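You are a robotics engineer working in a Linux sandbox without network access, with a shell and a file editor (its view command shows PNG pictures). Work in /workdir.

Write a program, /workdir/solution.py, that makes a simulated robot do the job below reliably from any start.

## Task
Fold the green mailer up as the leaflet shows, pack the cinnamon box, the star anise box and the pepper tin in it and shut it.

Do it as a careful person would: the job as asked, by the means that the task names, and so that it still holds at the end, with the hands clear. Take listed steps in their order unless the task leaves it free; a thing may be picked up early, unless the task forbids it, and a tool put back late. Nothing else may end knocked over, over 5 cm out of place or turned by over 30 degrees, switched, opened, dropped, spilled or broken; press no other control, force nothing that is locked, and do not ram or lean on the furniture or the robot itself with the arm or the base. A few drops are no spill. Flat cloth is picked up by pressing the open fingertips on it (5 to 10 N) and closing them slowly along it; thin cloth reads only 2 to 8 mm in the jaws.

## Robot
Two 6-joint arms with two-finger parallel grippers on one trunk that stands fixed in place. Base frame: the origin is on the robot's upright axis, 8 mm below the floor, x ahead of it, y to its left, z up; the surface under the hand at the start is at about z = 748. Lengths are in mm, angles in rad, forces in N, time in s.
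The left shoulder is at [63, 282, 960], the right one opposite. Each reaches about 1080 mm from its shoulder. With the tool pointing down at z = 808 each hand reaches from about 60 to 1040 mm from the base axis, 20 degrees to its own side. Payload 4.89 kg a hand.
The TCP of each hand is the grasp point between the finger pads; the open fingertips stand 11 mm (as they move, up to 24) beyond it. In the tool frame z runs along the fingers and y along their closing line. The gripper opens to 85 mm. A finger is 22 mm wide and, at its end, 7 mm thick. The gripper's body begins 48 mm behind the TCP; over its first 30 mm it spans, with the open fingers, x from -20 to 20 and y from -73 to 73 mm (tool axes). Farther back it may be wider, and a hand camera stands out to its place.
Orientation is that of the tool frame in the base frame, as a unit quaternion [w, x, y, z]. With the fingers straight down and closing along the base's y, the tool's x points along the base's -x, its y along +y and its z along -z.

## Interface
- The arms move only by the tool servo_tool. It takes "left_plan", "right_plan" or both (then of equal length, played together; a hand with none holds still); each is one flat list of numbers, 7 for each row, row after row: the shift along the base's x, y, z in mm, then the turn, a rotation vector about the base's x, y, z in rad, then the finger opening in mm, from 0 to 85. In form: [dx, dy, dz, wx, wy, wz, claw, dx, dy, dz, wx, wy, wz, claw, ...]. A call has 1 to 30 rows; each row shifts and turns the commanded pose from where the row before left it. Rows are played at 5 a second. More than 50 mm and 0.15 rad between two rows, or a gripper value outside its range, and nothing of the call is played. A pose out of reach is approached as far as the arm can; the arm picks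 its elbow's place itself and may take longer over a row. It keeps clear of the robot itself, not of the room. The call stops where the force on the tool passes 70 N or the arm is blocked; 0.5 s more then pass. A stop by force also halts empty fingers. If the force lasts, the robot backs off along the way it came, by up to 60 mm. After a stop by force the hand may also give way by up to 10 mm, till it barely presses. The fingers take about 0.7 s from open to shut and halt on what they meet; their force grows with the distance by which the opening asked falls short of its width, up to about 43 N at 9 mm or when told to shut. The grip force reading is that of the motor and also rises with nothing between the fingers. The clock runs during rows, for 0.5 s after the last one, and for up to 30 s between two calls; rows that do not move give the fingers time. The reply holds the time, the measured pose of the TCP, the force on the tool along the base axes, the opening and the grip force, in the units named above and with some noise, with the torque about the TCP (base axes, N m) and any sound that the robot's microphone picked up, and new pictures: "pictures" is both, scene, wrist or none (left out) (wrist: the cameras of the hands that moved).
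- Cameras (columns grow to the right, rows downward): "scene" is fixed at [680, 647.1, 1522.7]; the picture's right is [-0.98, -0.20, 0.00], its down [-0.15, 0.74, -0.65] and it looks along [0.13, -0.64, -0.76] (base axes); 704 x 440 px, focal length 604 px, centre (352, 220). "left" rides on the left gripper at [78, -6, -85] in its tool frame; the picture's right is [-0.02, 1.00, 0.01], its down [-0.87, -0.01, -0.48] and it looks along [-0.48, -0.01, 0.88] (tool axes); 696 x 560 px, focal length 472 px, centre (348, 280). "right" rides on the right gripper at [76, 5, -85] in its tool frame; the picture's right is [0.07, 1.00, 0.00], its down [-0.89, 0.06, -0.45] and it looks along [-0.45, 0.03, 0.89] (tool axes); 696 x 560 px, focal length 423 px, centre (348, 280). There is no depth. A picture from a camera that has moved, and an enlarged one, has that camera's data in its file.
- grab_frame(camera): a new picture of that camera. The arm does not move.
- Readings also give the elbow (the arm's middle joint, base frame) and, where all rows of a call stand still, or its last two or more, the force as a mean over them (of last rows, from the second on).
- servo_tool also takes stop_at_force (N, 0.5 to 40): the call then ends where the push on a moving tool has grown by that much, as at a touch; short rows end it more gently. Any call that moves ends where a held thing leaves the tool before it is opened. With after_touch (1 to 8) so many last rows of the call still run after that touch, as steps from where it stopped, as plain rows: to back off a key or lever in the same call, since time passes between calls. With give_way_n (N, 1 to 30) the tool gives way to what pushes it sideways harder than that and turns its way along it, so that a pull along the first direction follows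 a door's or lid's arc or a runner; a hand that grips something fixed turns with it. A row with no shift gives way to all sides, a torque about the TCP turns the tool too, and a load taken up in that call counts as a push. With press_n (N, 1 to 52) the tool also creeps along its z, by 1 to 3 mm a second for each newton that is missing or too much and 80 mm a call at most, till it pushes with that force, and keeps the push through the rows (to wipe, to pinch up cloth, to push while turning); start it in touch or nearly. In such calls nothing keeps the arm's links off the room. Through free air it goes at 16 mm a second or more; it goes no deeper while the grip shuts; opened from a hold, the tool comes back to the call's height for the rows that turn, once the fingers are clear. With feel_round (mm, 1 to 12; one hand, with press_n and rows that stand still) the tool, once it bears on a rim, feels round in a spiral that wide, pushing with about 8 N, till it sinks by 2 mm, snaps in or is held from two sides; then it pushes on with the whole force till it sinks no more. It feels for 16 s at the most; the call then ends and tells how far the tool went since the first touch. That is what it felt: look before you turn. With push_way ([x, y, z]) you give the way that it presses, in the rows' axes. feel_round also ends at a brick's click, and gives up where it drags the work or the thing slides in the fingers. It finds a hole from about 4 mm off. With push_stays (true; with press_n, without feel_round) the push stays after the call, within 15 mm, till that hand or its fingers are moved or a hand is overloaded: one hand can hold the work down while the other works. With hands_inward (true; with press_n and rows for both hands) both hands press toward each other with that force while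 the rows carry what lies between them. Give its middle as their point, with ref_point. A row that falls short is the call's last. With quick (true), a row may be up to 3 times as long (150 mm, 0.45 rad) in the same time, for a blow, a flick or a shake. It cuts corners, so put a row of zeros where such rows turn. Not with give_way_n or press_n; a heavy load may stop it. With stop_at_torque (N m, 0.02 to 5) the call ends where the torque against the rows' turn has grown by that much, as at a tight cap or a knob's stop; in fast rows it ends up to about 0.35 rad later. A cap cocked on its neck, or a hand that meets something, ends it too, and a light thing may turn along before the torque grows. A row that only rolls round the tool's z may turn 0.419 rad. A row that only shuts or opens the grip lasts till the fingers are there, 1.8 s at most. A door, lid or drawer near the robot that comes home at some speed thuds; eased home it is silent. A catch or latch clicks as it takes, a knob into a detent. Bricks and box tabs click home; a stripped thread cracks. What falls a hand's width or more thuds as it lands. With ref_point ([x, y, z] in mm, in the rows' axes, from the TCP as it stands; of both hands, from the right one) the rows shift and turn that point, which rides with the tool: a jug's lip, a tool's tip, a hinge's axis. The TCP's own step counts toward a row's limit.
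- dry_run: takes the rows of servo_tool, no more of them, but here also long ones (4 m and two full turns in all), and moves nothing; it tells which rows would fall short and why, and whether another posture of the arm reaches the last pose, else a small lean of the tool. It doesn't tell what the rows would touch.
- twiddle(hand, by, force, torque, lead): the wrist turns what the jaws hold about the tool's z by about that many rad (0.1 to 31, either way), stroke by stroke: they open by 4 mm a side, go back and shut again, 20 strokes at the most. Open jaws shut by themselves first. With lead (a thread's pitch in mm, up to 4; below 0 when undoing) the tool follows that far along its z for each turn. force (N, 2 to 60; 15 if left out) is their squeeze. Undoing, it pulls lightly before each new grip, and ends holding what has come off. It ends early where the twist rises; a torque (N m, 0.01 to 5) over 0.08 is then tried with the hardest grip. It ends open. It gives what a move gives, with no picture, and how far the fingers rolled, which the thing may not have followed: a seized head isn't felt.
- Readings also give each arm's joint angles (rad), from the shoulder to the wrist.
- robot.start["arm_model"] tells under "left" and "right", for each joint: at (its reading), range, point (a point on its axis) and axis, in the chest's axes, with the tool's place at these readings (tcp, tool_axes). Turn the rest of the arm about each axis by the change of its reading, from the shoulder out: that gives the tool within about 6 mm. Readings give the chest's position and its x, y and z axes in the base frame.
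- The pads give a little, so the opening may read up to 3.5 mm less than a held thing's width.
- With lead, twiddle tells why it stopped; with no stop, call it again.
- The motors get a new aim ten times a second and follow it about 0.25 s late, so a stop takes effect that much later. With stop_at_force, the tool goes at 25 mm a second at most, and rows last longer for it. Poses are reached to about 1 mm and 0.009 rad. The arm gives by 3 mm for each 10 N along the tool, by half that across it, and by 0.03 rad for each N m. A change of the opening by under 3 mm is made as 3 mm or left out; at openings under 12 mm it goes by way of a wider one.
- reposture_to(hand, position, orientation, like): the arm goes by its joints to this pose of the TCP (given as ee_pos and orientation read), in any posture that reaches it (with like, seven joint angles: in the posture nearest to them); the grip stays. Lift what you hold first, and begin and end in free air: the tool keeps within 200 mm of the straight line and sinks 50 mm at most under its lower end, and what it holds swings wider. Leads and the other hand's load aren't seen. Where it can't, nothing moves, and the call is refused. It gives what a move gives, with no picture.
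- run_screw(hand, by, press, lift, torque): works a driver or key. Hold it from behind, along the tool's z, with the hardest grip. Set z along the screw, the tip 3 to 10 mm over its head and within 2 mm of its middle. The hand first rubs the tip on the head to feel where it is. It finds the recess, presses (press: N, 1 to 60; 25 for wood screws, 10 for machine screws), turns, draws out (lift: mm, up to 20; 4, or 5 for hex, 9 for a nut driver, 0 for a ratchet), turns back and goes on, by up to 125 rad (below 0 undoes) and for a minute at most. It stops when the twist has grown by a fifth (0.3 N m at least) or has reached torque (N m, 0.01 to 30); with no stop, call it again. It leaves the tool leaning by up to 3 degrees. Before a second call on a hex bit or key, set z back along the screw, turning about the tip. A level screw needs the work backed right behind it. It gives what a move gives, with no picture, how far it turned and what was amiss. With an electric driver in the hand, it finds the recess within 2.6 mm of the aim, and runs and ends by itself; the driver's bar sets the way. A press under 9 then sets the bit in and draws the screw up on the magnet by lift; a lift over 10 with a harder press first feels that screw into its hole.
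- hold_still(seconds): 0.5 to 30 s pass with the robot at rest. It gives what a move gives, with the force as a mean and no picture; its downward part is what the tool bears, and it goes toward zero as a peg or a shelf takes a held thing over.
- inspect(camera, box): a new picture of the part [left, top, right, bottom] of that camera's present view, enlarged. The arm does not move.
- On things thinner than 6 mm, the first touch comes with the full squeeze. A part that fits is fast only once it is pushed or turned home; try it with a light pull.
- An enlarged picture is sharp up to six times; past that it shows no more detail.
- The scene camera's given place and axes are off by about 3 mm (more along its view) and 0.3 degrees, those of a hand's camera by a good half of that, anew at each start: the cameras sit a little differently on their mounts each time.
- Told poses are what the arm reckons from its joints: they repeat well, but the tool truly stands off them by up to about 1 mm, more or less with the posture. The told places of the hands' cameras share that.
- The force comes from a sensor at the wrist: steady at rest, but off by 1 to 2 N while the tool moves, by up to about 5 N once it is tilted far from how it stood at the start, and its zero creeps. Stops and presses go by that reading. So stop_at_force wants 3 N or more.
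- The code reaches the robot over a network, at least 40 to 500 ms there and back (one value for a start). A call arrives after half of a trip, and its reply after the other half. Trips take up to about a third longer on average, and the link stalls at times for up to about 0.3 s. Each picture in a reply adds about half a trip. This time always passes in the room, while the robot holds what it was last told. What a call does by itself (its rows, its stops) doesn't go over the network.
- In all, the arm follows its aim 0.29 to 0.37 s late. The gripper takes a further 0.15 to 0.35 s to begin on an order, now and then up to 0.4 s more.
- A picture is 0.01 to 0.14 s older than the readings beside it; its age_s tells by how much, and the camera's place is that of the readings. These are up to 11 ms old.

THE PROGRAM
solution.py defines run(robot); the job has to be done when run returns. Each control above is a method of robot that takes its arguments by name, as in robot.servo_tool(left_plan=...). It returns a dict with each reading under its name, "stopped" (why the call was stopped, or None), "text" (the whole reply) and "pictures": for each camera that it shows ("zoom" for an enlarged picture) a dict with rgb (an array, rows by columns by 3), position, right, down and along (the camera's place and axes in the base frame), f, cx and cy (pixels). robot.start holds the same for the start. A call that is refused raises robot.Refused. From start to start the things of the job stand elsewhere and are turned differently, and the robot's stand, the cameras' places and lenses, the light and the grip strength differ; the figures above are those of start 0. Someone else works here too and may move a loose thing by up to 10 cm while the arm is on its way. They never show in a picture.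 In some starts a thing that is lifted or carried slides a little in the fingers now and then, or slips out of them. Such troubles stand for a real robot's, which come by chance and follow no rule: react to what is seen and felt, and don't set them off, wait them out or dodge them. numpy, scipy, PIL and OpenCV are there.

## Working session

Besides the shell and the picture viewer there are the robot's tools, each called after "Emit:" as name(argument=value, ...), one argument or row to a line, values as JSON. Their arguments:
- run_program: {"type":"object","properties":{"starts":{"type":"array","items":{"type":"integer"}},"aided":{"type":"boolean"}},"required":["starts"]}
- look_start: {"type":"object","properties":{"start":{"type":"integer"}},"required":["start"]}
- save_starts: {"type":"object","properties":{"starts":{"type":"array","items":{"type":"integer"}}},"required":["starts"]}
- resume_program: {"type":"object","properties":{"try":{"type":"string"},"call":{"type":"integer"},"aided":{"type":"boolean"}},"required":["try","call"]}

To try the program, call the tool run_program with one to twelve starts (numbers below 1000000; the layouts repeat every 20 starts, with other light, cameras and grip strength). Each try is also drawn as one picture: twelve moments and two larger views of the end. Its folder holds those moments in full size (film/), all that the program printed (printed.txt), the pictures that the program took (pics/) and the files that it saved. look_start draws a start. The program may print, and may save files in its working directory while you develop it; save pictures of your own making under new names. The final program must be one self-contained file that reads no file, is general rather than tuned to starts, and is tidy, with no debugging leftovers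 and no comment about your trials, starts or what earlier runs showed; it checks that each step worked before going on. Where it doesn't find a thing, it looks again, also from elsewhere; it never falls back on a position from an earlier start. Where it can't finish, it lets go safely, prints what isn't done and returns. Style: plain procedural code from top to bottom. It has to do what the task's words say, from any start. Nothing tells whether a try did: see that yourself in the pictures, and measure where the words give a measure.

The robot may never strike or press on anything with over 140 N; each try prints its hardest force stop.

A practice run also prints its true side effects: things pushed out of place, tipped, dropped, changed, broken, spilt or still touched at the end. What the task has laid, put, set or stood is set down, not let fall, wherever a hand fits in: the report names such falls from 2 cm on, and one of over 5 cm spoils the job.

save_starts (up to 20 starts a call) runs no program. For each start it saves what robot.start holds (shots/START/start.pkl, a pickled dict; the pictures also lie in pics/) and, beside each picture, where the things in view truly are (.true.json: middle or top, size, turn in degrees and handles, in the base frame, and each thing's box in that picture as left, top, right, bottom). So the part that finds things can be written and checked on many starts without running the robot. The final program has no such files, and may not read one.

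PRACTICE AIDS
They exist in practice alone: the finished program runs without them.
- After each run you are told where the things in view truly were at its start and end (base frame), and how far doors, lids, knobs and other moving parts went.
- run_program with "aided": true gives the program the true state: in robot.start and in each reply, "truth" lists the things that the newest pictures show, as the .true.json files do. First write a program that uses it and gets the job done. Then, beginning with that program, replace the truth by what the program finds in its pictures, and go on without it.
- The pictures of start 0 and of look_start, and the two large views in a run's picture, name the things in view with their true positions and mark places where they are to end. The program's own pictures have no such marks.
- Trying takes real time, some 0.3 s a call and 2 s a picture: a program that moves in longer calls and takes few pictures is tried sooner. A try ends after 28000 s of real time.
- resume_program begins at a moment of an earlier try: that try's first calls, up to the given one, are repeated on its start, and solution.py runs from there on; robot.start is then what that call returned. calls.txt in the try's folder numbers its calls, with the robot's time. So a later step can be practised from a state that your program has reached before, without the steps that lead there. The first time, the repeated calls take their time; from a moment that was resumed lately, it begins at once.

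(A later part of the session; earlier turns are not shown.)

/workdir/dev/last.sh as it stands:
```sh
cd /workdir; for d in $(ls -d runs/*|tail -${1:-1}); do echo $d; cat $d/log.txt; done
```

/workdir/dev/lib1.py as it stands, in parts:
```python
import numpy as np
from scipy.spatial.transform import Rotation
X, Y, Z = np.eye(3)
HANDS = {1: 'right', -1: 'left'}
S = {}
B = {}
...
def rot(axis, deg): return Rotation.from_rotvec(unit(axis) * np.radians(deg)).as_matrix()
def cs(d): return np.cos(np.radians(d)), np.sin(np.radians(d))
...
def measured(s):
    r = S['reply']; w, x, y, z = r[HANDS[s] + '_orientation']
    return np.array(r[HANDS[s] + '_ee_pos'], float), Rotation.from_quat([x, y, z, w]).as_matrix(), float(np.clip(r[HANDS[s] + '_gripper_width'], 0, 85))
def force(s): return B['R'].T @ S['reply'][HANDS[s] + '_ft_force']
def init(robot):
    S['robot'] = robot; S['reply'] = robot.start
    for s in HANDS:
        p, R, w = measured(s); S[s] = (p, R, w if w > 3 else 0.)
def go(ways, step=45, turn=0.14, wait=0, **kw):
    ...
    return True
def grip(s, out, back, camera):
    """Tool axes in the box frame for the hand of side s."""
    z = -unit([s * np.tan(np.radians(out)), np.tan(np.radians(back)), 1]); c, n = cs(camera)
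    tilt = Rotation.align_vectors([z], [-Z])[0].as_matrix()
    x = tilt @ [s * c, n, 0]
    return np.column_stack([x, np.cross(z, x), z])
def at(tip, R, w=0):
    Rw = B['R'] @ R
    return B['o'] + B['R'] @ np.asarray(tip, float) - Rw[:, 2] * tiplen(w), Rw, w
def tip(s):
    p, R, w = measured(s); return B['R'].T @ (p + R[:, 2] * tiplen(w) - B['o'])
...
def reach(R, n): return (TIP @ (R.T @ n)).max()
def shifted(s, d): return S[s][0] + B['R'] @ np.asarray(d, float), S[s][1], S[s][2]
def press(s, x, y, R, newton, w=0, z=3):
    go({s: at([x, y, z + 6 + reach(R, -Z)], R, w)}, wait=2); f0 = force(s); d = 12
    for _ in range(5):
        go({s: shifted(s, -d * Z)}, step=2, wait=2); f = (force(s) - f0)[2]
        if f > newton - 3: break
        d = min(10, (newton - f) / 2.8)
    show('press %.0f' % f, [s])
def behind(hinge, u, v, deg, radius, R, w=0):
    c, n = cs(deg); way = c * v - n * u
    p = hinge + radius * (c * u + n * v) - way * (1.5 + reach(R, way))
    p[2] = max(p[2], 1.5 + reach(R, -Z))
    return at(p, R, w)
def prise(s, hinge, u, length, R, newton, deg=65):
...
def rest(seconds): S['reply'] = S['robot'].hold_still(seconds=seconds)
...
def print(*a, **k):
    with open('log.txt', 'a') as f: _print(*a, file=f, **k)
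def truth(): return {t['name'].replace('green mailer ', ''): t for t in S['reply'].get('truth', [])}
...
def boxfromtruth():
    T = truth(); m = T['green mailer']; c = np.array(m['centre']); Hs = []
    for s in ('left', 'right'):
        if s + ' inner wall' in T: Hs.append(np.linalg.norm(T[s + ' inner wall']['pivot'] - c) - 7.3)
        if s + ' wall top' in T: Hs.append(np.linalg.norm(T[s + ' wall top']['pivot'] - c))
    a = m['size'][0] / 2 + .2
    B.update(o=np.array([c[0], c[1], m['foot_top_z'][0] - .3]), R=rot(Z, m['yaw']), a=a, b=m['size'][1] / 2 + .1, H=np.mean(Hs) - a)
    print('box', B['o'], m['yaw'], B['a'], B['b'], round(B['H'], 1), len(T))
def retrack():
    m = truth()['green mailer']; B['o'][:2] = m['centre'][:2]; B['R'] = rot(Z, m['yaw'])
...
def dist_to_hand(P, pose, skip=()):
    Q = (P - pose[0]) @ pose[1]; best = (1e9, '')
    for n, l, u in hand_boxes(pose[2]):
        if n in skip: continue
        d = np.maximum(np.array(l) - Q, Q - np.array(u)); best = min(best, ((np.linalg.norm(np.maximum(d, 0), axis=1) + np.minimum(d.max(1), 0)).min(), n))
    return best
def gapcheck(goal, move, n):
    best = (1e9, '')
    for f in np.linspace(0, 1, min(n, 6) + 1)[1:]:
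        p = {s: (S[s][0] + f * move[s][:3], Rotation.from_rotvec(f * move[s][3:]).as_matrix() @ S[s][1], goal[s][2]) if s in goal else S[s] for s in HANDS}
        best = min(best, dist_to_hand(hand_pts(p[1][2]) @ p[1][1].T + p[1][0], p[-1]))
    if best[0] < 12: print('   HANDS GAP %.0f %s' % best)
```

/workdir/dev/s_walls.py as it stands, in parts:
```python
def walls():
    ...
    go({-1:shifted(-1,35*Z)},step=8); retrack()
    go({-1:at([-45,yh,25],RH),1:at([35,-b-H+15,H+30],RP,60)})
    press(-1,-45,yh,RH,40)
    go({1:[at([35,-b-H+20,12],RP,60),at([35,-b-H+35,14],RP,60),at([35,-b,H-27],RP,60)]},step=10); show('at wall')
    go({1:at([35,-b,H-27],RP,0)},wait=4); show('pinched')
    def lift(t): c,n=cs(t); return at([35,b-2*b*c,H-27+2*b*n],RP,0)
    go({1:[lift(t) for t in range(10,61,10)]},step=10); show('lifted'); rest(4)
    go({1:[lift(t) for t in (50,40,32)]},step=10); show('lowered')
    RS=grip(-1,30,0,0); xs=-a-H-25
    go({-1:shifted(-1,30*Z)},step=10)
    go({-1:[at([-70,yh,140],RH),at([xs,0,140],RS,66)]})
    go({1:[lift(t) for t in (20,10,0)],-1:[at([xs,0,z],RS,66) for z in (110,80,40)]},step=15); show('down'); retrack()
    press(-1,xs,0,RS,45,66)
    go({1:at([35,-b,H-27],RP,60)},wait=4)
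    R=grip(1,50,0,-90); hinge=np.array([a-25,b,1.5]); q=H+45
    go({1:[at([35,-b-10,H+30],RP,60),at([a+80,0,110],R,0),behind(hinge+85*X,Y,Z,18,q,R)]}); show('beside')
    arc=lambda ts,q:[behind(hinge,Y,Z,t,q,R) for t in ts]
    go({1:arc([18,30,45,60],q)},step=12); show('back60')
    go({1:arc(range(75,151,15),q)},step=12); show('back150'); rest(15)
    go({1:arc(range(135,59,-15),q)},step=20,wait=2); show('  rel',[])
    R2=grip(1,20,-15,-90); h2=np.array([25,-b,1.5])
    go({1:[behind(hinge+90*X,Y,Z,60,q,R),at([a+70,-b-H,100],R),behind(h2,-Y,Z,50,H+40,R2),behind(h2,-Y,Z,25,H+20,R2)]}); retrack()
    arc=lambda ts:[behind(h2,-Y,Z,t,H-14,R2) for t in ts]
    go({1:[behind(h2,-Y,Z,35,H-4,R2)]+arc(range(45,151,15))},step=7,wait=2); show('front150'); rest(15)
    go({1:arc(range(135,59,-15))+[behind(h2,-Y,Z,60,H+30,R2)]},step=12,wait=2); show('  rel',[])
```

View /workdir/runs/021_start9/film.png

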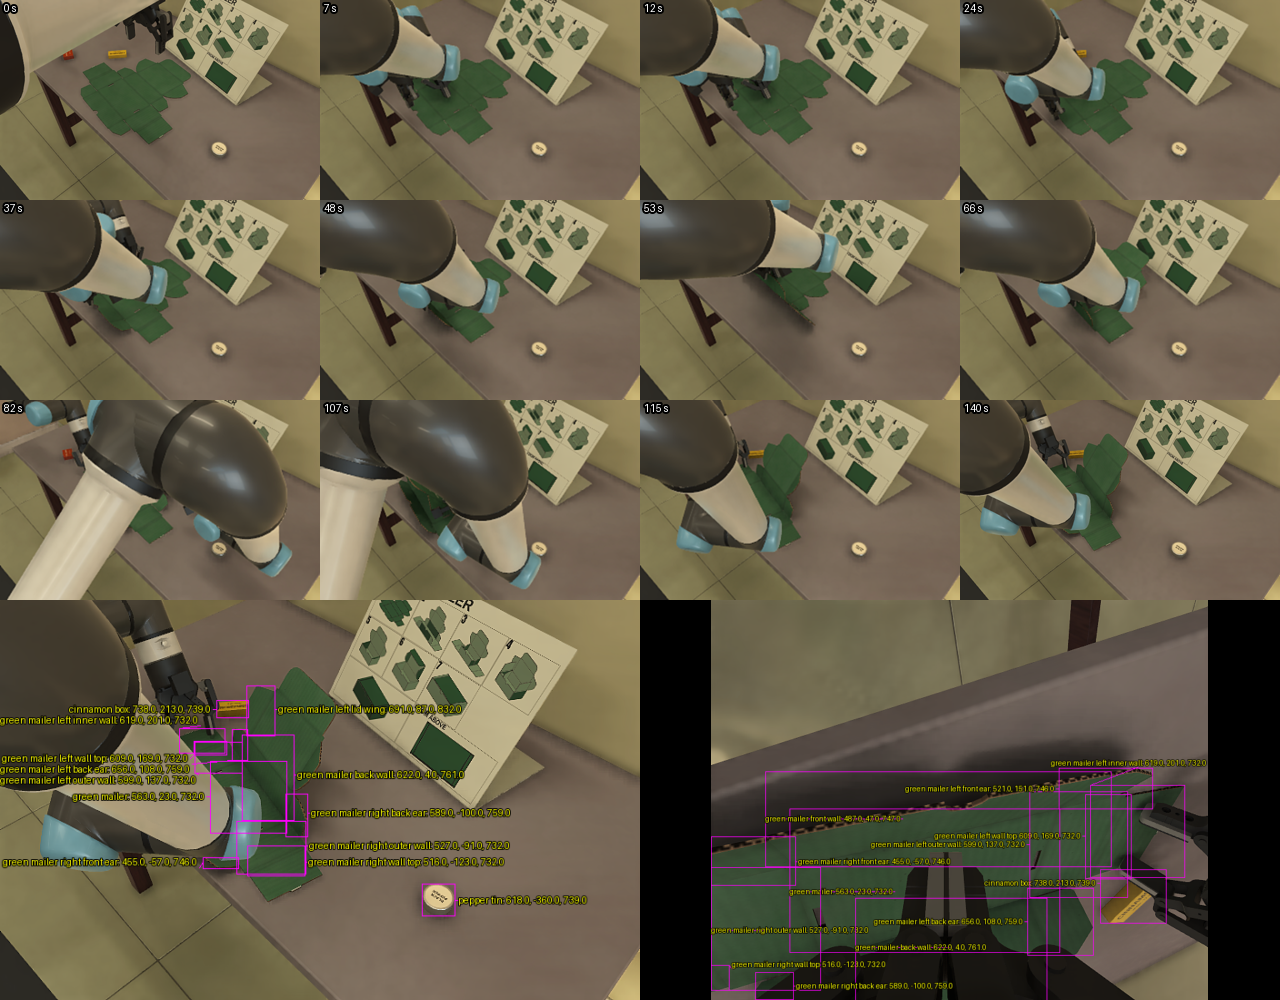

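```bash
cd /workdir; cat >> dev/lib1.py <<'EOF'
def panels(a, b, H):
    L = 2 * b - 3.5; W = H - 9.5; e = a - 3.6; l = a - 11; t = a - 16.5; y1 = b + H; y2 = y1 + L; T = H - 6
    P = {'base': (None, 0, 0, [(-a, -b), (a, -b), (a, b), (-a, b)]),
         'fw': ('base', (0, -b), -Y, [(-e, -b), (e, -b), (e, -y1), (-e, -y1)]), 'bw': ('base', (0, b), Y, [(-e, b), (e, b), (e, y1), (-e, y1)]),
         'l': ('bw', (0, y1), Y, [(-l, y1), (l, y1), (l, y2), (-l, y2)]), 'tf': ('l', (0, y2), Y, [(-t, y2), (t, y2), (t, y2 + T - 20), (t - 20, y2 + T), (20 - t, y2 + T), (-t, y2 + T - 20)])}
    for s, k in ((1, 'r'), (-1, 'l')):
        m = lambda pts, v=1: [(s * x, v * y) for x, y in pts]
        ear = [(e, b + 2), (e + b - 5, b + 2), (e + b - 5, y1 - 17), (e + 24, y1 - 3.5), (e, y1 - 2)]
        P[k + 'fe'] = ('fw', (s * e, 0), s * X, m(ear, -1)); P[k + 'be'] = ('bw', (s * e, 0), s * X, m(ear))
        P[k + 'lw'] = ('l', (s * l, 0), s * X, m([(l, y1), (l + 8, y1 + 15), (l + 20, y1 + 28), (l + W, y1 + W), (l + W, y2 - 23), (l, y2 - 6)]))
        P[k + 'ow'] = ('base', (s * a, 0), s * X, m([(a, -b - 1.3), (a + H, -b - 1.3), (a + H, b + 1.3), (a, b + 1.3)]))
        P[k + 'wt'] = (k + 'ow', (s * (a + H), 0), s * X, m([(a + H, 2.7 - b), (a + H + 7.3, 2.7 - b), (a + H + 7.3, b - 2.7), (a + H, b - 2.7)]))
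        P[k + 'iw'] = (k + 'wt', (s * (a + H + 7.3), 0), s * X, m([(a + H + 7.3, 2.7 - b), (a + 2 * H + 5.2, 6 - b), (a + 2 * H + 5.2, b - 6), (a + H + 7.3, b - 2.7)]))
    return P
def folded(ang, fill=True):
    import cv2
    out = {}; T = {}
    for n, (par, h, u, poly) in panels(B['a'], B['b'], B['H']).items():
        R, t = np.eye(3), np.zeros(3)
        if par:
            Q = rot(np.cross(u, Z), ang.get(n, 0)); h = np.array([*h, 0.]); R, t = T[par][0] @ Q, T[par][1] + T[par][0] @ (h - Q @ h)
        T[n] = R, t; poly = np.array(poly, float); pts = poly
        if fill:
            pts = [np.linspace(p, q, int(np.linalg.norm(p - q) / 3) + 2) for p, q in zip(poly, np.roll(poly, 1, 0))]
            lo = poly.min(0); M = np.zeros((60, 60), np.uint8); cv2.fillPoly(M, [np.int32((poly - lo) / 5)], 1); M = cv2.erode(M, np.ones((3, 3)), borderValue=0)
            pts = np.vstack(pts + [np.argwhere(M)[:, ::-1] * 5 + lo])
        out[n] = np.c_[pts, np.zeros(len(pts))] @ R.T + t + 1.5 * Z
    return out
def touches():
    m = truth().get('green mailer'); res = []
    if not m or m['tilt'] > 2 or 'a' not in B: return ''
    o = np.array([*m['centre'][:2], B['o'][2]])
    for n, P in folded(_seen).items():
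        for s in HANDS:
            d, part = dist_to_hand(P @ rot(Z, m['yaw']).T + o, measured(s), ('pad', 'back'))
            if d < 3: res.append('%s:%s-%s(%.0f)' % (HANDS[s][0], part, n, d - 1.5))
    return ' '.join(res)
_show = show
def show(tag, hands=(-1, 1)):
    _show(tag, hands); t = touches()
    if t: print('      touch', t)
def devlook():
    B.update(o=np.zeros(3), R=rot(Z, -90)); c = np.array(truth()['green mailer']['centre']); D = B['R'] @ grip(1, 0, -20, -90)
    go({1: (c + [40, -110, 300], D, 85), -1: (c + [40, 110, 300], D, 85)}, pictures='both'); boxfromtruth()
def resumed(z, a, b, H, w=(0, 0)):
    m = truth()['green mailer']; B.update(o=np.array([0, 0, z]), a=a, b=b, H=H); retrack()
    for s, v in zip((-1, 1), w): S[s] = S[s][:2] + (v,)
    show('resumed %d' % len(truth()))
EOF
sed -i 's/hinge=np.array(\[a-25,b,1.5\]); q=H+45/hinge=np.array([a+H-43,b,1.5]); q=H+65/; s/behind(hinge+85\*X,Y,Z,18,q,R)/behind(hinge+40*X,Y,Z,15,q,R)/; s/arc(\[18,30,45,60\],q)/arc([15,30,45,60],q)/; s/behind(hinge+90\*X,Y,Z,60,q,R)/behind(hinge+50*X,Y,Z,60,q,R)/' dev/s_walls.py
cat > dev/e9.py <<'EOF'
def run(robot):
    init(robot); devlook(); walls()
EOF
cat dev/lib1.py dev/s_walls.py dev/e9.py > solution.py
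```

```text
(no output)
```

Emit:
run_program(
  starts=[9],
  aided=true,
)

```text
start 9: the program ran to its end; ended at 142 s after 42 calls; force stops 0; side effects: spice mailer left inner is still touched; picture: runs/022_start9/film.png
truly, at the start (base frame, mm): green mailer middle [584.0, 18.0, 732.0], turned -100.0 degrees; cinnamon box middle [738.0, 213.0, 739.0], turned 139.0 degrees; green mailer inside top [589.0, 18.0, 733.0], turned -100.0 degrees; star anise box middle [603.0, 369.0, 739.0], turned 61.0 degrees; pepper tin middle [618.0, -360.0, 739.0], turned 90.0 degrees; green mailer left inner wall middle [618.0, 202.0, 732.0], turned to -0.0 degrees (shut 90.0, open 0.0); green mailer left wall top middle [612.0, 170.0, 732.0], turned to -0.0 degrees (shut 90.0, open 0.0); green mailer left outer wall middle [606.0, 136.0, 732.0], turned to -0.0 degrees (shut 90.0, open 0.0); green mailer left front ear middle [523.0, 141.0, 732.0], turned to -0.0 degrees (shut 90.0, open 0.0); green mailer left back ear middle [685.0, 111.0, 732.0], turned to 0.0 degrees (shut 90.0, open 0.0); green mailer right inner wall middle [551.0, -165.0, 732.0], turned to -0.0 degrees (shut 90.0, open 0.0); green mailer right wall top middle [557.0, -133.0, 732.0], turned to -0.0 degrees (shut 90.0, open 0.0); green mailer right outer wall middle [563.0, -100.0, 732.0], turned to -0.0 degrees (shut 90.0, open 0.0); green mailer right front ear middle [484.0, -74.0, 732.0], turned to -0.0 degrees (shut 90.0, open 0.0); green mailer right back ear middle [646.0, -104.0, 732.0], turned to 0.0 degrees (shut 90.0, open 0.0); green mailer front wall middle [502.0, 33.0, 732.0], turned to 0.0 degrees (shut 90.0, open 0.0)
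truly, at the end (base frame, mm): green mailer middle [591.0, 18.0, 732.0], turned -99.0 degrees; cinnamon box middle [738.0, 213.0, 739.0], turned 139.0 degrees; star anise box middle [603.0, 369.0, 739.0], turned 61.0 degrees; pepper tin middle [618.0, -360.0, 739.0], turned 90.0 degrees; green mailer left inner wall middle [618.0, 202.0, 732.0], turned to 0.5 degrees (shut 90.0, open 0.0); green mailer left wall top middle [613.0, 170.0, 732.0], turned to -0.4 degrees (shut 90.0, open 0.0); green mailer left outer wall middle [608.0, 136.0, 732.0], turned to -0.0 degrees (shut 90.0, open 0.0); green mailer left front ear middle [551.0, 134.0, 760.0], turned to -1.1 degrees (shut 90.0, open 0.0); green mailer front wall middle [535.0, 26.0, 762.0], turned to 85.5 degrees (shut 90.0, open 0.0); green mailer left back ear middle [686.0, 114.0, 744.0], turned to 0.4 degrees (shut 90.0, open 0.0); green mailer right front ear middle [519.0, -82.0, 760.0], turned to -1.1 degrees (shut 90.0, open 0.0); green mailer right outer wall middle [573.0, -101.0, 732.0], turned to 0.0 degrees (shut 90.0, open 0.0); green mailer left lid wing middle [760.0, 94.0, 780.0], turned to 0.4 degrees (shut 90.0, open 0.0); green mailer right wall top middle [568.0, -134.0, 732.0], turned to 0.1 degrees (shut 90.0, open 0.0); green mailer back wall middle [671.0, 6.0, 745.0], turned to 24.9 degrees (shut 90.0, open 0.0); green mailer right inner wall middle [563.0, -167.0, 732.0], turned to -0.0 degrees (shut 90.0, open 0.0)
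truly, parts that move: green mailer left inner wall turns from 90 (shut) to 0 (open) degrees: -0 at the start, -0 to 4.5 on the way, 0.5 at the end; green mailer left wall top turns from 90 (shut) to 0 (open) degrees: -0 at the start, -0.5 to 5 on the way, -0.4 at the end; green mailer left outer wall turns from 90 (shut) to 0 (open) degrees: -0 at the start, -1.6 to 2.7 on the way, -0 at the end; green mailer left front ear turns from 90 (shut) to 0 (open) degrees: -0 at the start, -14.5 to -0 on the way, -1.1 at the end; green mailer left back ear turns from 90 (shut) to 0 (open) degrees: 0 at the start, 0 to 0.5 on the way, 0.4 at the end; green mailer right inner wall turns from 90 (shut) to 0 (open) degrees: -0 at the start, -0.6 to -0 on the way, -0 at the end; green mailer right wall top turns from 90 (shut) to 0 (open) degrees: -0 at the start, -0.7 to 0.1 on the way, 0.1 at the end; green mailer right outer wall turns from 90 (shut) to 0 (open) degrees: -0 at the start, -0 to 1.1 on the way, 0 at the end
```

```bash
sh /workdir/dev/last.sh | tail -n +10
```

```text
lifted t=55 L[-44 98 10] F[-0 -7 39] R[34 -0 125] F[-4 2 -9] bw=58 fw=31 low=1 row=1 box 0 27 -100 tilt 58
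lowered t=62 L[-44 98 10] F[-0 -7 39] R[34 -35 92] F[-2 6 -3] bw=33 fw=56 box 0 10 -100 tilt 33
down t=69 L[-173 0 40] F[-0 0 1] R[34 -52 35] F[0 0 1] bw=27 fw=88 box 1 1 -100 tilt 1
press 42 t=78 L[-175 2 8] F[2 -5 43] bw=26 fw=89 liw=1 low=-2 box -1 -0 -100
beside t=85 L[-175 2 8] F[2 -5 43] R[147 180 19] F[-0 -1 -2] low=-0 box 0 0 -100
back60 t=88 L[-175 2 8] F[2 -4 42] R[107 130 104] F[-0 0 -3] liw=4 low=3 lwt=5 l=1 rlw=4 row=-0 box -3 -1 -100 tilt 12
back150 t=93 L[-175 2 8] F[2 -4 43] R[106 -49 75] F[-1 0 -2] fw=51 liw=0 low=0 lwt=-0 box 0 0 -100
  rel t=112 bw=25 l=0 rlw=1 box 0 0 -100
front150 t=122 L[-175 3 8] F[2 -1 42] R[24 -16 35] F[-1 -7 6] fw=141 lfe=-8 rfe=-8 box -1 5 -99
  rel t=142 fw=86 lfe=-1 rfe=-1 box -1 5 -99
```

```bash
cd /workdir; python3 - <<'EOF'
s=open('dev/s_walls.py').read()
i=s.index("    RS=grip(-1,30,0,0)"); j=s.index("    R2=grip")
s=s[:i]+'''    RS=grip(-1,30,0,0); xs=-a-H-25
    go({-1:shifted(-1,30*Z)},step=10)
    go({-1:[at([-70,yh,140],RH),at([-70,-15,140],RS)]})
    go({1:[lift(t) for t in (20,10,0)],-1:[at([-60,-15,z],RS) for z in (110,80,40)]},step=15); show('down',[])
    press(-1,-55,-15,RS,35)
    go({1:at([35,-b,H-27],RP,60)},wait=4)
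    R=grip(1,50,0,-90); hinge=np.array([a+H-43,b,1.5]); q=H+62
    go({1:[at([35,-b-10,H+30],RP,60),at([a+80,0,110],R,0),behind(hinge+40*X,Y,Z,15,q,R)]})
    arc=lambda ts:[behind(hinge,Y,Z,t,q,R) for t in ts]
    go({1:arc([15,30,45,60])},step=12); show('back60')
    go({1:arc([75,90])},step=12); show('back90'); rest(5)
    go({1:arc([75,60,40])},step=20); show('  rel',[])
    go({-1:shifted(-1,30*Z)},step=10); go({-1:at([xs,0,25],RS,66)})
    press(-1,xs,0,RS,45,66)
    go({1:arc(range(55,146,15))},step=12); show('back145'); rest(15)
    go({1:arc(range(135,59,-15))},step=20,wait=2); show('  rel',[])
'''+s[j:]
s=s.replace("]}); retrack()\n    arc","]})\n    arc")
open('dev/s_walls.py','w').write(s)
EOF
cat > dev/s_sides.py <<'EOF'
def park(s):
    a,b,H=B['a'],B['b'],B['H']; t=tip(s); R=B['R'].T@S[s][1]
    go({s:at([t[0],t[1],max(t[2],H+25)],R,S[s][2])},step=15)
    go({s:at([s*(a+90),-30,H+50],grip(s,25,0,-45),S[s][2])})
def hold_front(s):
    a,b,H=B['a'],B['b'],B['H']; R=grip(s,35,0,0)
    go({s:[at([s*50,-b-3,H+30],R,50),at([s*28,-b-3,H-20],R,50)]},step=30,wait=1)
    go({s:at([s*28,-b,H-20],R,0)},wait=4); f0=force(s)
    go({s:shifted(s,-13*Z)},step=2,wait=1); show('hold',[s])
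def let_go(s):
    go({s:shifted(s,12*Z)},step=4); go({s:S[s][:2]+(40,)},wait=3); park(s)
def ears(s):
    a,b,H=B['a'],B['b'],B['H']; q=b-20
    for v in (1,-1):
        hinge=np.array([s*(a-3.6),v*b,0])
        def pose(t,q=q,z=0):
            R=grip(s,np.interp(t,[70,130],[40,15]),np.interp(t,[30,90],[0,-25]),-90) if v>0 else grip(s,15,np.interp(t,[100,150],[0,8]),-90)
            return behind(hinge+(z+reach(R,-Z)+(7 if v>0 else 15))*Z,s*X,-v*Y,t,q,R)
        go({s:[pose(10*v,b+45,60),pose(-15,b+40,10),pose(-25,q)]})
        go({s:[pose(t) for t in range(-10,91,20)]},step=8); show('ear90',[s])
        go({s:[pose(t) for t in (110,130,150,165,176)]},step=8,wait=5); show('ear176',[s])
        go({s:[pose(t) for t in (150,125,100,75)]+[pose(70,q,H+10)]},step=15); show('  rel',[])
def side(s):
    a,b,H=B['a'],B['b'],B['H']; u=s*X; RV=grip(s,0,0,0); y=-25
    go({s:at([s*(a+2*H+22),y,H+10],RV)})
    prise(s,np.array([s*(a+H+7.3),y,1.5]),u,H-2.1,RV,22,65)
    def pose(wall,deg,q,w,lean):
        R=grip(s,lean,-8,-90); c,n=cs(deg); way=c*Z-n*u; inward=-R[:,1]*np.sign(R[:,1]@u)
        top=np.clip(wall+(deg-wall)*.6,0,180)
        p=s*a*X+1.5*Z+H*(cs(wall)[0]*u+cs(wall)[1]*Z)+7.3*(cs(top)[0]*u+cs(top)[1]*Z)+q*(c*u+n*Z)
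        p=p-way*(1.5+max(0,6.5*inward@way,(12.5*inward-7*R[:,2])@way))-inward*w/2
        p[2]=max(p[2],2+reach(R,-Z))
        return at(p,R,w)
    go({s:[at([s*(a+2*H+25),y,55],RV),at([s*(a+2*H+25),0,30],grip(s,40,-8,-90)),pose(0,10,H+18,0,40)]}); show('low',[s])
    go({s:[pose(0,25,H-10,0,40),pose(2,42,28,0,40),pose(15,57,28,0,40),pose(30,72,28,0,35)]},step=6); show('w30',[s])
    go({s:[pose(t,t+42,28,(t-30)*.8,35-(t-30)*.5) for t in range(35,91,5)]},step=9); show('w90',[s])
    go({s:[pose(90,t,33,48,0) for t in (145,160,175)]},step=6); show('r175',[s])
    go({s:[pose(90,t,33,33*cs(t-180)[0]+10.3+g,0) for t,g in ((185,5),(200,3),(215,1),(230,1))]},step=5); show('r230',[s])
    go({s:[pose(90,t,q,q*cs(t-180)[0]+11,0) for t,q in ((240,35),(250,37))]},step=5); show('r250',[s])
    go({s:at([s*(a-3.6),0,H-36],grip(s,0,-8,-90),0)},step=4,wait=5); show('shut %.1f'%measured(s)[2])
    go({s:S[s][:2]+(35,)},wait=4); show('open',[])
    park(s)
EOF
cat > dev/e9.py <<'EOF'
def run(robot):
    init(robot); devlook(); walls(); park(1); park(-1)
    for s in (1,-1):
        hold_front(-s); ears(s); park(s); let_go(-s)
EOF
cat dev/lib1.py dev/s_walls.py dev/s_sides.py dev/e9.py > solution.py
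```

```text
(no output)
```

Emit:
run_program(
  starts=[9],
  aided=true,
)

```text
start 9: the program ran to its end; ended at 256 s after 87 calls; force stops 0; side effects: none; picture: runs/023_start9/film.png
truly, at the start (base frame, mm): green mailer middle [584.0, 18.0, 732.0], turned -100.0 degrees; cinnamon box middle [738.0, 213.0, 739.0], turned 139.0 degrees; green mailer inside top [589.0, 18.0, 733.0], turned -100.0 degrees; star anise box middle [603.0, 369.0, 739.0], turned 61.0 degrees; pepper tin middle [618.0, -360.0, 739.0], turned 90.0 degrees; green mailer left inner wall middle [618.0, 202.0, 732.0], turned to -0.0 degrees (shut 90.0, open 0.0); green mailer left wall top middle [612.0, 170.0, 732.0], turned to -0.0 degrees (shut 90.0, open 0.0); green mailer left outer wall middle [606.0, 136.0, 732.0], turned to -0.0 degrees (shut 90.0, open 0.0); green mailer left front ear middle [523.0, 141.0, 732.0], turned to -0.0 degrees (shut 90.0, open 0.0); green mailer left back ear middle [685.0, 111.0, 732.0], turned to 0.0 degrees (shut 90.0, open 0.0); green mailer right inner wall middle [551.0, -165.0, 732.0], turned to -0.0 degrees (shut 90.0, open 0.0); green mailer right wall top middle [557.0, -133.0, 732.0], turned to -0.0 degrees (shut 90.0, open 0.0); green mailer right outer wall middle [563.0, -100.0, 732.0], turned to -0.0 degrees (shut 90.0, open 0.0); green mailer right front ear middle [484.0, -74.0, 732.0], turned to -0.0 degrees (shut 90.0, open 0.0); green mailer right back ear middle [646.0, -104.0, 732.0], turned to 0.0 degrees (shut 90.0, open 0.0); green mailer front wall middle [502.0, 33.0, 732.0], turned to 0.0 degrees (shut 90.0, open 0.0)
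truly, at the end (base frame, mm): green mailer middle [587.0, 18.0, 732.0], turned -100.0 degrees; cinnamon box middle [738.0, 213.0, 739.0], turned 139.0 degrees; green mailer inside top [591.0, 17.0, 733.0], turned -100.0 degrees; star anise box middle [603.0, 369.0, 739.0], turned 61.0 degrees; green mailer left inner wall middle [620.0, 202.0, 732.0], turned to 0.5 degrees (shut 90.0, open 0.0); green mailer right inner wall middle [554.0, -166.0, 732.0], turned to -0.0 degrees (shut 90.0, open 0.0); green mailer left wall top middle [614.0, 170.0, 732.0], turned to -0.5 degrees (shut 90.0, open 0.0); green mailer right wall top middle [560.0, -133.0, 732.0], turned to 0.0 degrees (shut 90.0, open 0.0); green mailer left front ear middle [570.0, 107.0, 762.0], turned to 93.8 degrees (shut 90.0, open 0.0); green mailer right front ear middle [540.0, -59.0, 762.0], turned to 94.0 degrees (shut 90.0, open 0.0); green mailer left outer wall middle [608.0, 136.0, 732.0], turned to 0.5 degrees (shut 90.0, open 0.0); green mailer right outer wall middle [566.0, -100.0, 732.0], turned to -0.0 degrees (shut 90.0, open 0.0); green mailer left lid wing middle [697.0, 100.0, 838.0], turned to -1.5 degrees (shut 90.0, open 0.0); green mailer right lid wing middle [661.0, -97.0, 838.0], turned to 1.4 degrees (shut 90.0, open 0.0); green mailer right back ear middle [613.0, -76.0, 767.0], turned to 84.6 degrees (shut 90.0, open 0.0); green mailer left back ear middle [643.0, 95.0, 767.0], turned to 89.7 degrees (shut 90.0, open 0.0)
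truly, parts that move: green mailer left inner wall turns from 90 (shut) to 0 (open) degrees: -0 at the start, -0 to 0.6 on the way, 0.5 at the end; green mailer left wall top turns from 90 (shut) to 0 (open) degrees: -0 at the start, -0.6 to -0 on the way, -0.5 at the end; green mailer left outer wall turns from 90 (shut) to 0 (open) degrees: -0 at the start, -0 to 1.5 on the way, 0.5 at the end; green mailer left front ear turns from 90 (shut) to 0 (open) degrees: -0 at the start, -15.8 to 172 on the way, 93.8 at the end; green mailer left back ear turns from 90 (shut) to 0 (open) degrees: 0 at the start, -2.3 to 166.2 on the way, 89.7 at the end; green mailer right inner wall turns from 90 (shut) to 0 (open) degrees: -0 at the start, -0 to -0 on the way, -0 at the end; green mailer right wall top turns from 90 (shut) to 0 (open) degrees: -0 at the start, -0 to -0 on the way, 0 at the end; green mailer right outer wall turns from 90 (shut) to 0 (open) degrees: -0 at the start, -0 to 1 on the way, -0 at the end
```

```bash
sh /workdir/dev/last.sh | tail -n +12; tail -1 $(ls -d /workdir/runs/*|tail -1)/calls.txt
```

```text
down t=67 bw=26 fw=90 box 0 0 -100
press 33 t=73 L[-56 -14 9] F[-2 -2 36] lfe=-15 low=1 box 0 -1 -100
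      touch l:link-fw(-0) l:link-lfe(-2)
back60 t=83 L[-56 -13 9] F[-3 -1 35] R[108 126 101] F[0 1 -4] bw=57 lfe=-14 l=6 rlw=13 box 0 0 -99
      touch l:link-fw(0) l:link-lfe(-2)
back90 t=85 L[-56 -13 9] F[-2 -1 35] R[108 65 125] F[-0 2 -3] bw=86 rlw=8 box 1 0 -99
      touch l:link-fw(0) l:link-lfe(-2)
  rel t=93 bw=47 l=1 rlw=2 box 1 0 -99
      touch l:link-fw(0) r:knuckle-rlw(-1) l:link-lfe(-2)
press 43 t=104 L[-174 2 8] F[5 -7 44] bw=45 lfe=-3 box -1 -2 -100
      touch r:knuckle-rlw(1)
back145 t=109 L[-174 2 8] F[5 -7 44] R[108 -40 83] F[0 2 -1] lbe=-1 rbe=-1 rlw=11 row=0 box -1 -2 -100
  rel t=130 bw=79 rlw=2 box -1 -2 -100
front150 t=139 L[-176 3 8] F[4 -2 43] R[25 -18 34] F[1 -8 6] fw=142 lfe=-10 rfe=-9 box -2 4 -99
  rel t=159 fw=86 lfe=-5 rfe=-1 box -2 4 -99
   STOPPED stopped in row 4 (left hand): the held thing left the tool; the commanded pose is now the measured one
hold t=173 L[-28 -53 40] F[0 -5 34] bw=77 fw=90 box -1 -0 -100
ear90 t=179 R[95 20 15] F[1 0 -1] bw=79 rbe=84 box -3 1 -98
ear176 t=183 R[53 39 14] F[0 -1 -0] bw=67 rbe=158 box -3 2 -98
  rel t=186 rbe=85 box -3 2 -99
ear90 t=193 R[99 -21 17] F[1 -0 -0] rfe=82 box -3 2 -99
ear176 t=197 R[56 -37 20] F[5 8 -0] rfe=172 box -2 1 -100
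  rel t=200 rfe=94 box -2 1 -100
hold t=217 R[29 -53 40] F[-1 -5 31]  box -1 -0 -100
ear90 t=225 L[-96 20 14] F[-2 0 -1] bw=80 lbe=89 llw=-2 box -1 -0 -100
ear176 t=228 L[-53 40 13] F[-0 0 -1] bw=69 lbe=166 l=-0 box -1 -0 -100
  rel t=232 lbe=90 box -1 -0 -100
ear90 t=237 L[-98 -19 16] F[-1 -1 -0] lfe=90 box -1 -0 -100
ear176 t=241 L[-55 -36 18] F[-5 6 1] lfe=172 box -1 -0 -100
  rel t=244 lfe=94 box -1 -0 -100
87 255.6 s servo_tool
```

```bash
cd /workdir; python3 - <<'EOF'
s=open('dev/lib1.py').read()
i=s.index("def go("); j=s.index("def grip(")
s=s[:i]+'''def go(ways, step=45, turn=0.14, wait=0, carrying=False, **kw):
    ways = {s: w if isinstance(w, list) else [w] for s, w in ways.items()}
    rows, last = [], {s: S[s] for s in ways}
    between = lambda p, q: np.r_[q[0] - p[0], Rotation.from_matrix(q[1] @ p[1].T).as_rotvec()]
    for i in range(max(map(len, ways.values()))):
        goal = {s: w[min(i, len(w) - 1)] for s, w in ways.items()}
        move = {s: between(last[s], goal[s]) for s in ways}
        n = 1 + int(max(max(np.linalg.norm(m[:3]) / step, np.linalg.norm(m[3:]) / turn) for m in move.values()))
        rows += [(i, {s: [*(move[s] / n), goal[s][2]] for s in ways})] * n
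        gapcheck({**S, **last}, goal, move, n)
        last = goal
    rows += [(i, {s: [0] * 6 + [last[s][2]] for s in ways})] * wait
    for k in range(0, len(rows), 30):
        r = S['reply'] = S['robot'].servo_tool(**{HANDS[s] + '_plan': [float(v) for _, row in rows[k:k + 30] for v in row[s]] for s in ways}, **kw)
        snd = [l for l in r['text'].split('\\n') if 'sound' in l or 'heard' in l or 'short' in l]
        if snd: print('   SOUND', snd)
        if r['stopped'] or 'out of reach' in r['text']:
            print('   STOPPED', (r['stopped'] or '')[:90])
            for s in ways: S[s] = measured(s)[:2] + (last[s][2],)
            if 'left the tool' in (r['stopped'] or '') and not carrying:
                i = rows[min(k + int(re.search(r'row (\\d+)', r['stopped']).group(1)), len(rows)) - 1][0]
                return go({s: w[min(i, len(w) - 1):] for s, w in ways.items()}, step, turn, wait, **kw)
            return False
    S.update(last)
    return True
'''+s[j:]
s=s.replace("def gapcheck(goal, move, n):","def gapcheck(S, goal, move, n):").replace("import numpy as np\n","import re\nimport numpy as np\n",1)
open('dev/lib1.py','w').write(s)
s=open('dev/s_walls.py').read()
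s=s.replace("at([-70,-15,140],RS)]})","at([-70,0,140],RA)]})").replace("at([-60,-15,z],RS)","at([-60,0,z],RA)").replace("press(-1,-55,-15,RS,35)","press(-1,-55,0,RA,35)").replace("xs=-a-H-25","xs=-a-H-25; RA=grip(-1,30,-5,-90)")
s=s.replace("go({-1:at([xs,0,25],RS,66)})","go({-1:[at([xs,0,30],RA),at([xs,0,25],RS,66)]})").replace("range(55,146,15)","range(55,161,15)")
open('dev/s_walls.py','w').write(s)
s=open('dev/s_sides.py').read()
s=s.replace("(110,130,150,165,176)","(110,130,150,165,182+8*v)")
open('dev/s_sides.py','w').write(s)
EOF
cat > dev/e10.py <<'EOF'
def run(robot):
    init(robot); resumed(729.7,89.2,53.6,60.1,(0,40))
    hold_front(-1); side(1); let_go(-1)
EOF
cat dev/lib1.py dev/s_walls.py dev/s_sides.py dev/e10.py > solution.py
```

```text
(no output)
```

Emit:
resume_program(
  try="023_start9",
  call=87,
  aided=true,
)

```text
start 9: the program ran to its end; ended at 317 s after 24 calls; force stops 0; side effects: none; picture: runs/024_start9/film.png
truly, at the start (base frame, mm): green mailer middle [584.0, 18.0, 732.0], turned -100.0 degrees; cinnamon box middle [738.0, 213.0, 739.0], turned 139.0 degrees; green mailer inside top [589.0, 18.0, 733.0], turned -100.0 degrees; star anise box middle [603.0, 369.0, 739.0], turned 61.0 degrees; pepper tin middle [618.0, -360.0, 739.0], turned 90.0 degrees; green mailer left inner wall middle [618.0, 202.0, 732.0], turned to -0.0 degrees (shut 90.0, open 0.0); green mailer left wall top middle [612.0, 170.0, 732.0], turned to -0.0 degrees (shut 90.0, open 0.0); green mailer left outer wall middle [606.0, 136.0, 732.0], turned to -0.0 degrees (shut 90.0, open 0.0); green mailer left front ear middle [523.0, 141.0, 732.0], turned to -0.0 degrees (shut 90.0, open 0.0); green mailer left back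 ear middle [685.0, 111.0, 732.0], turned to 0.0 degrees (shut 90.0, open 0.0); green mailer right inner wall middle [551.0, -165.0, 732.0], turned to -0.0 degrees (shut 90.0, open 0.0); green mailer right wall top middle [557.0, -133.0, 732.0], turned to -0.0 degrees (shut 90.0, open 0.0); green mailer right outer wall middle [563.0, -100.0, 732.0], turned to -0.0 degrees (shut 90.0, open 0.0); green mailer right front ear middle [484.0, -74.0, 732.0], turned to -0.0 degrees (shut 90.0, open 0.0); green mailer right back ear middle [646.0, -104.0, 732.0], turned to 0.0 degrees (shut 90.0, open 0.0); green mailer front wall middle [502.0, 33.0, 732.0], turned to 0.0 degrees (shut 90.0, open 0.0)
truly, at the end (base frame, mm): green mailer middle [587.0, 19.0, 732.0], turned -100.0 degrees; cinnamon box middle [738.0, 213.0, 739.0], turned 139.0 degrees; star anise box middle [603.0, 369.0, 739.0], turned 61.0 degrees; green mailer right wall top middle [565.0, -110.0, 780.0], turned to 24.7 degrees (shut 90.0, open 0.0); green mailer right inner wall middle [569.0, -88.0, 801.0], turned to 72.0 degrees (shut 90.0, open 0.0); green mailer left inner wall middle [619.0, 203.0, 732.0], turned to 0.4 degrees (shut 90.0, open 0.0); green mailer right outer wall middle [569.0, -89.0, 754.0], turned to 47.8 degrees (shut 90.0, open 0.0); green mailer left wall top middle [613.0, 170.0, 732.0], turned to -0.5 degrees (shut 90.0, open 0.0); green mailer right front ear middle [541.0, -60.0, 762.0], turned to 90.3 degrees (shut 90.0, open 0.0); green mailer left front ear middle [570.0, 107.0, 762.0], turned to 93.7 degrees (shut 90.0, open 0.0); green mailer left outer wall middle [608.0, 137.0, 732.0], turned to 0.2 degrees (shut 90.0, open 0.0); green mailer right lid wing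 middle [663.0, -96.0, 838.0], turned to 1.4 degrees (shut 90.0, open 0.0); green mailer right back ear middle [614.0, -75.0, 767.0], turned to 84.6 degrees (shut 90.0, open 0.0); green mailer left lid wing middle [699.0, 101.0, 837.0], turned to -1.5 degrees (shut 90.0, open 0.0); green mailer left back ear middle [644.0, 96.0, 767.0], turned to 89.7 degrees (shut 90.0, open 0.0); green mailer front wall middle [532.0, 28.0, 762.0], turned to 86.0 degrees (shut 90.0, open 0.0)
truly, parts that move: green mailer left inner wall turns from 90 (shut) to 0 (open) degrees: -0 at the start, -0 to 0.6 on the way, 0.4 at the end; green mailer left wall top turns from 90 (shut) to 0 (open) degrees: -0 at the start, -0.6 to -0 on the way, -0.5 at the end; green mailer left outer wall turns from 90 (shut) to 0 (open) degrees: -0 at the start, -0 to 1.5 on the way, 0.2 at the end; green mailer left front ear turns from 90 (shut) to 0 (open) degrees: -0 at the start, -15.8 to 172 on the way, 93.7 at the end; green mailer left back ear turns from 90 (shut) to 0 (open) degrees: 0 at the start, -2.3 to 166.2 on the way, 89.7 at the end; green mailer right inner wall turns from 90 (shut) to 0 (open) degrees: -0 at the start, -0 to 127.2 on the way, 72 at the end; green mailer right wall top turns from 90 (shut) to 0 (open) degrees: -0 at the start, -0 to 53.8 on the way, 24.7 at the end; green mailer right outer wall turns from 90 (shut) to 0 (open) degrees: -0 at the start, -0 to 90.5 on the way, 47.8 at the end
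```

```bash
sh /workdir/dev/last.sh; tail -1 $(ls -d /workdir/runs/*|tail -1)/calls.txt
```

```text
runs/024_start9
resumed 16 t=256 L[-179 -29 110] F[-1 0 0] R[181 -31 111] F[-1 0 -1] lfe=94 llw=-2 rbe=85 rfe=94 rlw=1 box 0 0 -100
hold t=264 L[-29 -53 41] F[-1 -6 34] bw=69 fw=90 lbe=90 box -1 -0 -100
in 5.1 t=273 L[-29 -52 41] F[-13 -6 32] R[226 -25 1] F[21 0 12]  box 0 0 -100
prised t=278 L[-29 -52 41] F[-13 -6 33] R[192 -25 49] F[2 0 1] riw=52 row=1 rwt=13 box 0 0 -100
  rel t=280 riw=24 row=0 rwt=0 box 0 0 -100
low t=284 R[235 -1 8] F[-1 0 -1]  box 0 0 -100
w30 t=289 R[164 -0 61] F[1 0 -2] riw=36 row=30 rwt=7 box -0 1 -100
w90 t=292 R[95 -0 91] F[2 1 0] rbe=90 riw=38 row=90 rwt=8 box -0 1 -100
r175 t=294 R[74 -0 72] F[1 0 2] riw=73 rwt=16 box -0 1 -100
r230 t=297 R[75 -1 38] F[-0 0 2] rbe=90 riw=127 rwt=12 box -0 1 -100
r250 t=299 R[78 -0 30] F[-2 0 7] riw=124 rwt=31 box -0 1 -100
shut 9.6 t=302 L[-29 -52 40] F[-0 -4 33] R[85 -0 25] F[-0 2 2] rfe=90 riw=125 rwt=54 box -0 1 -100
open t=305 riw=118 row=90 rwt=39 box -0 1 -100
111 316.9 s servo_tool
```

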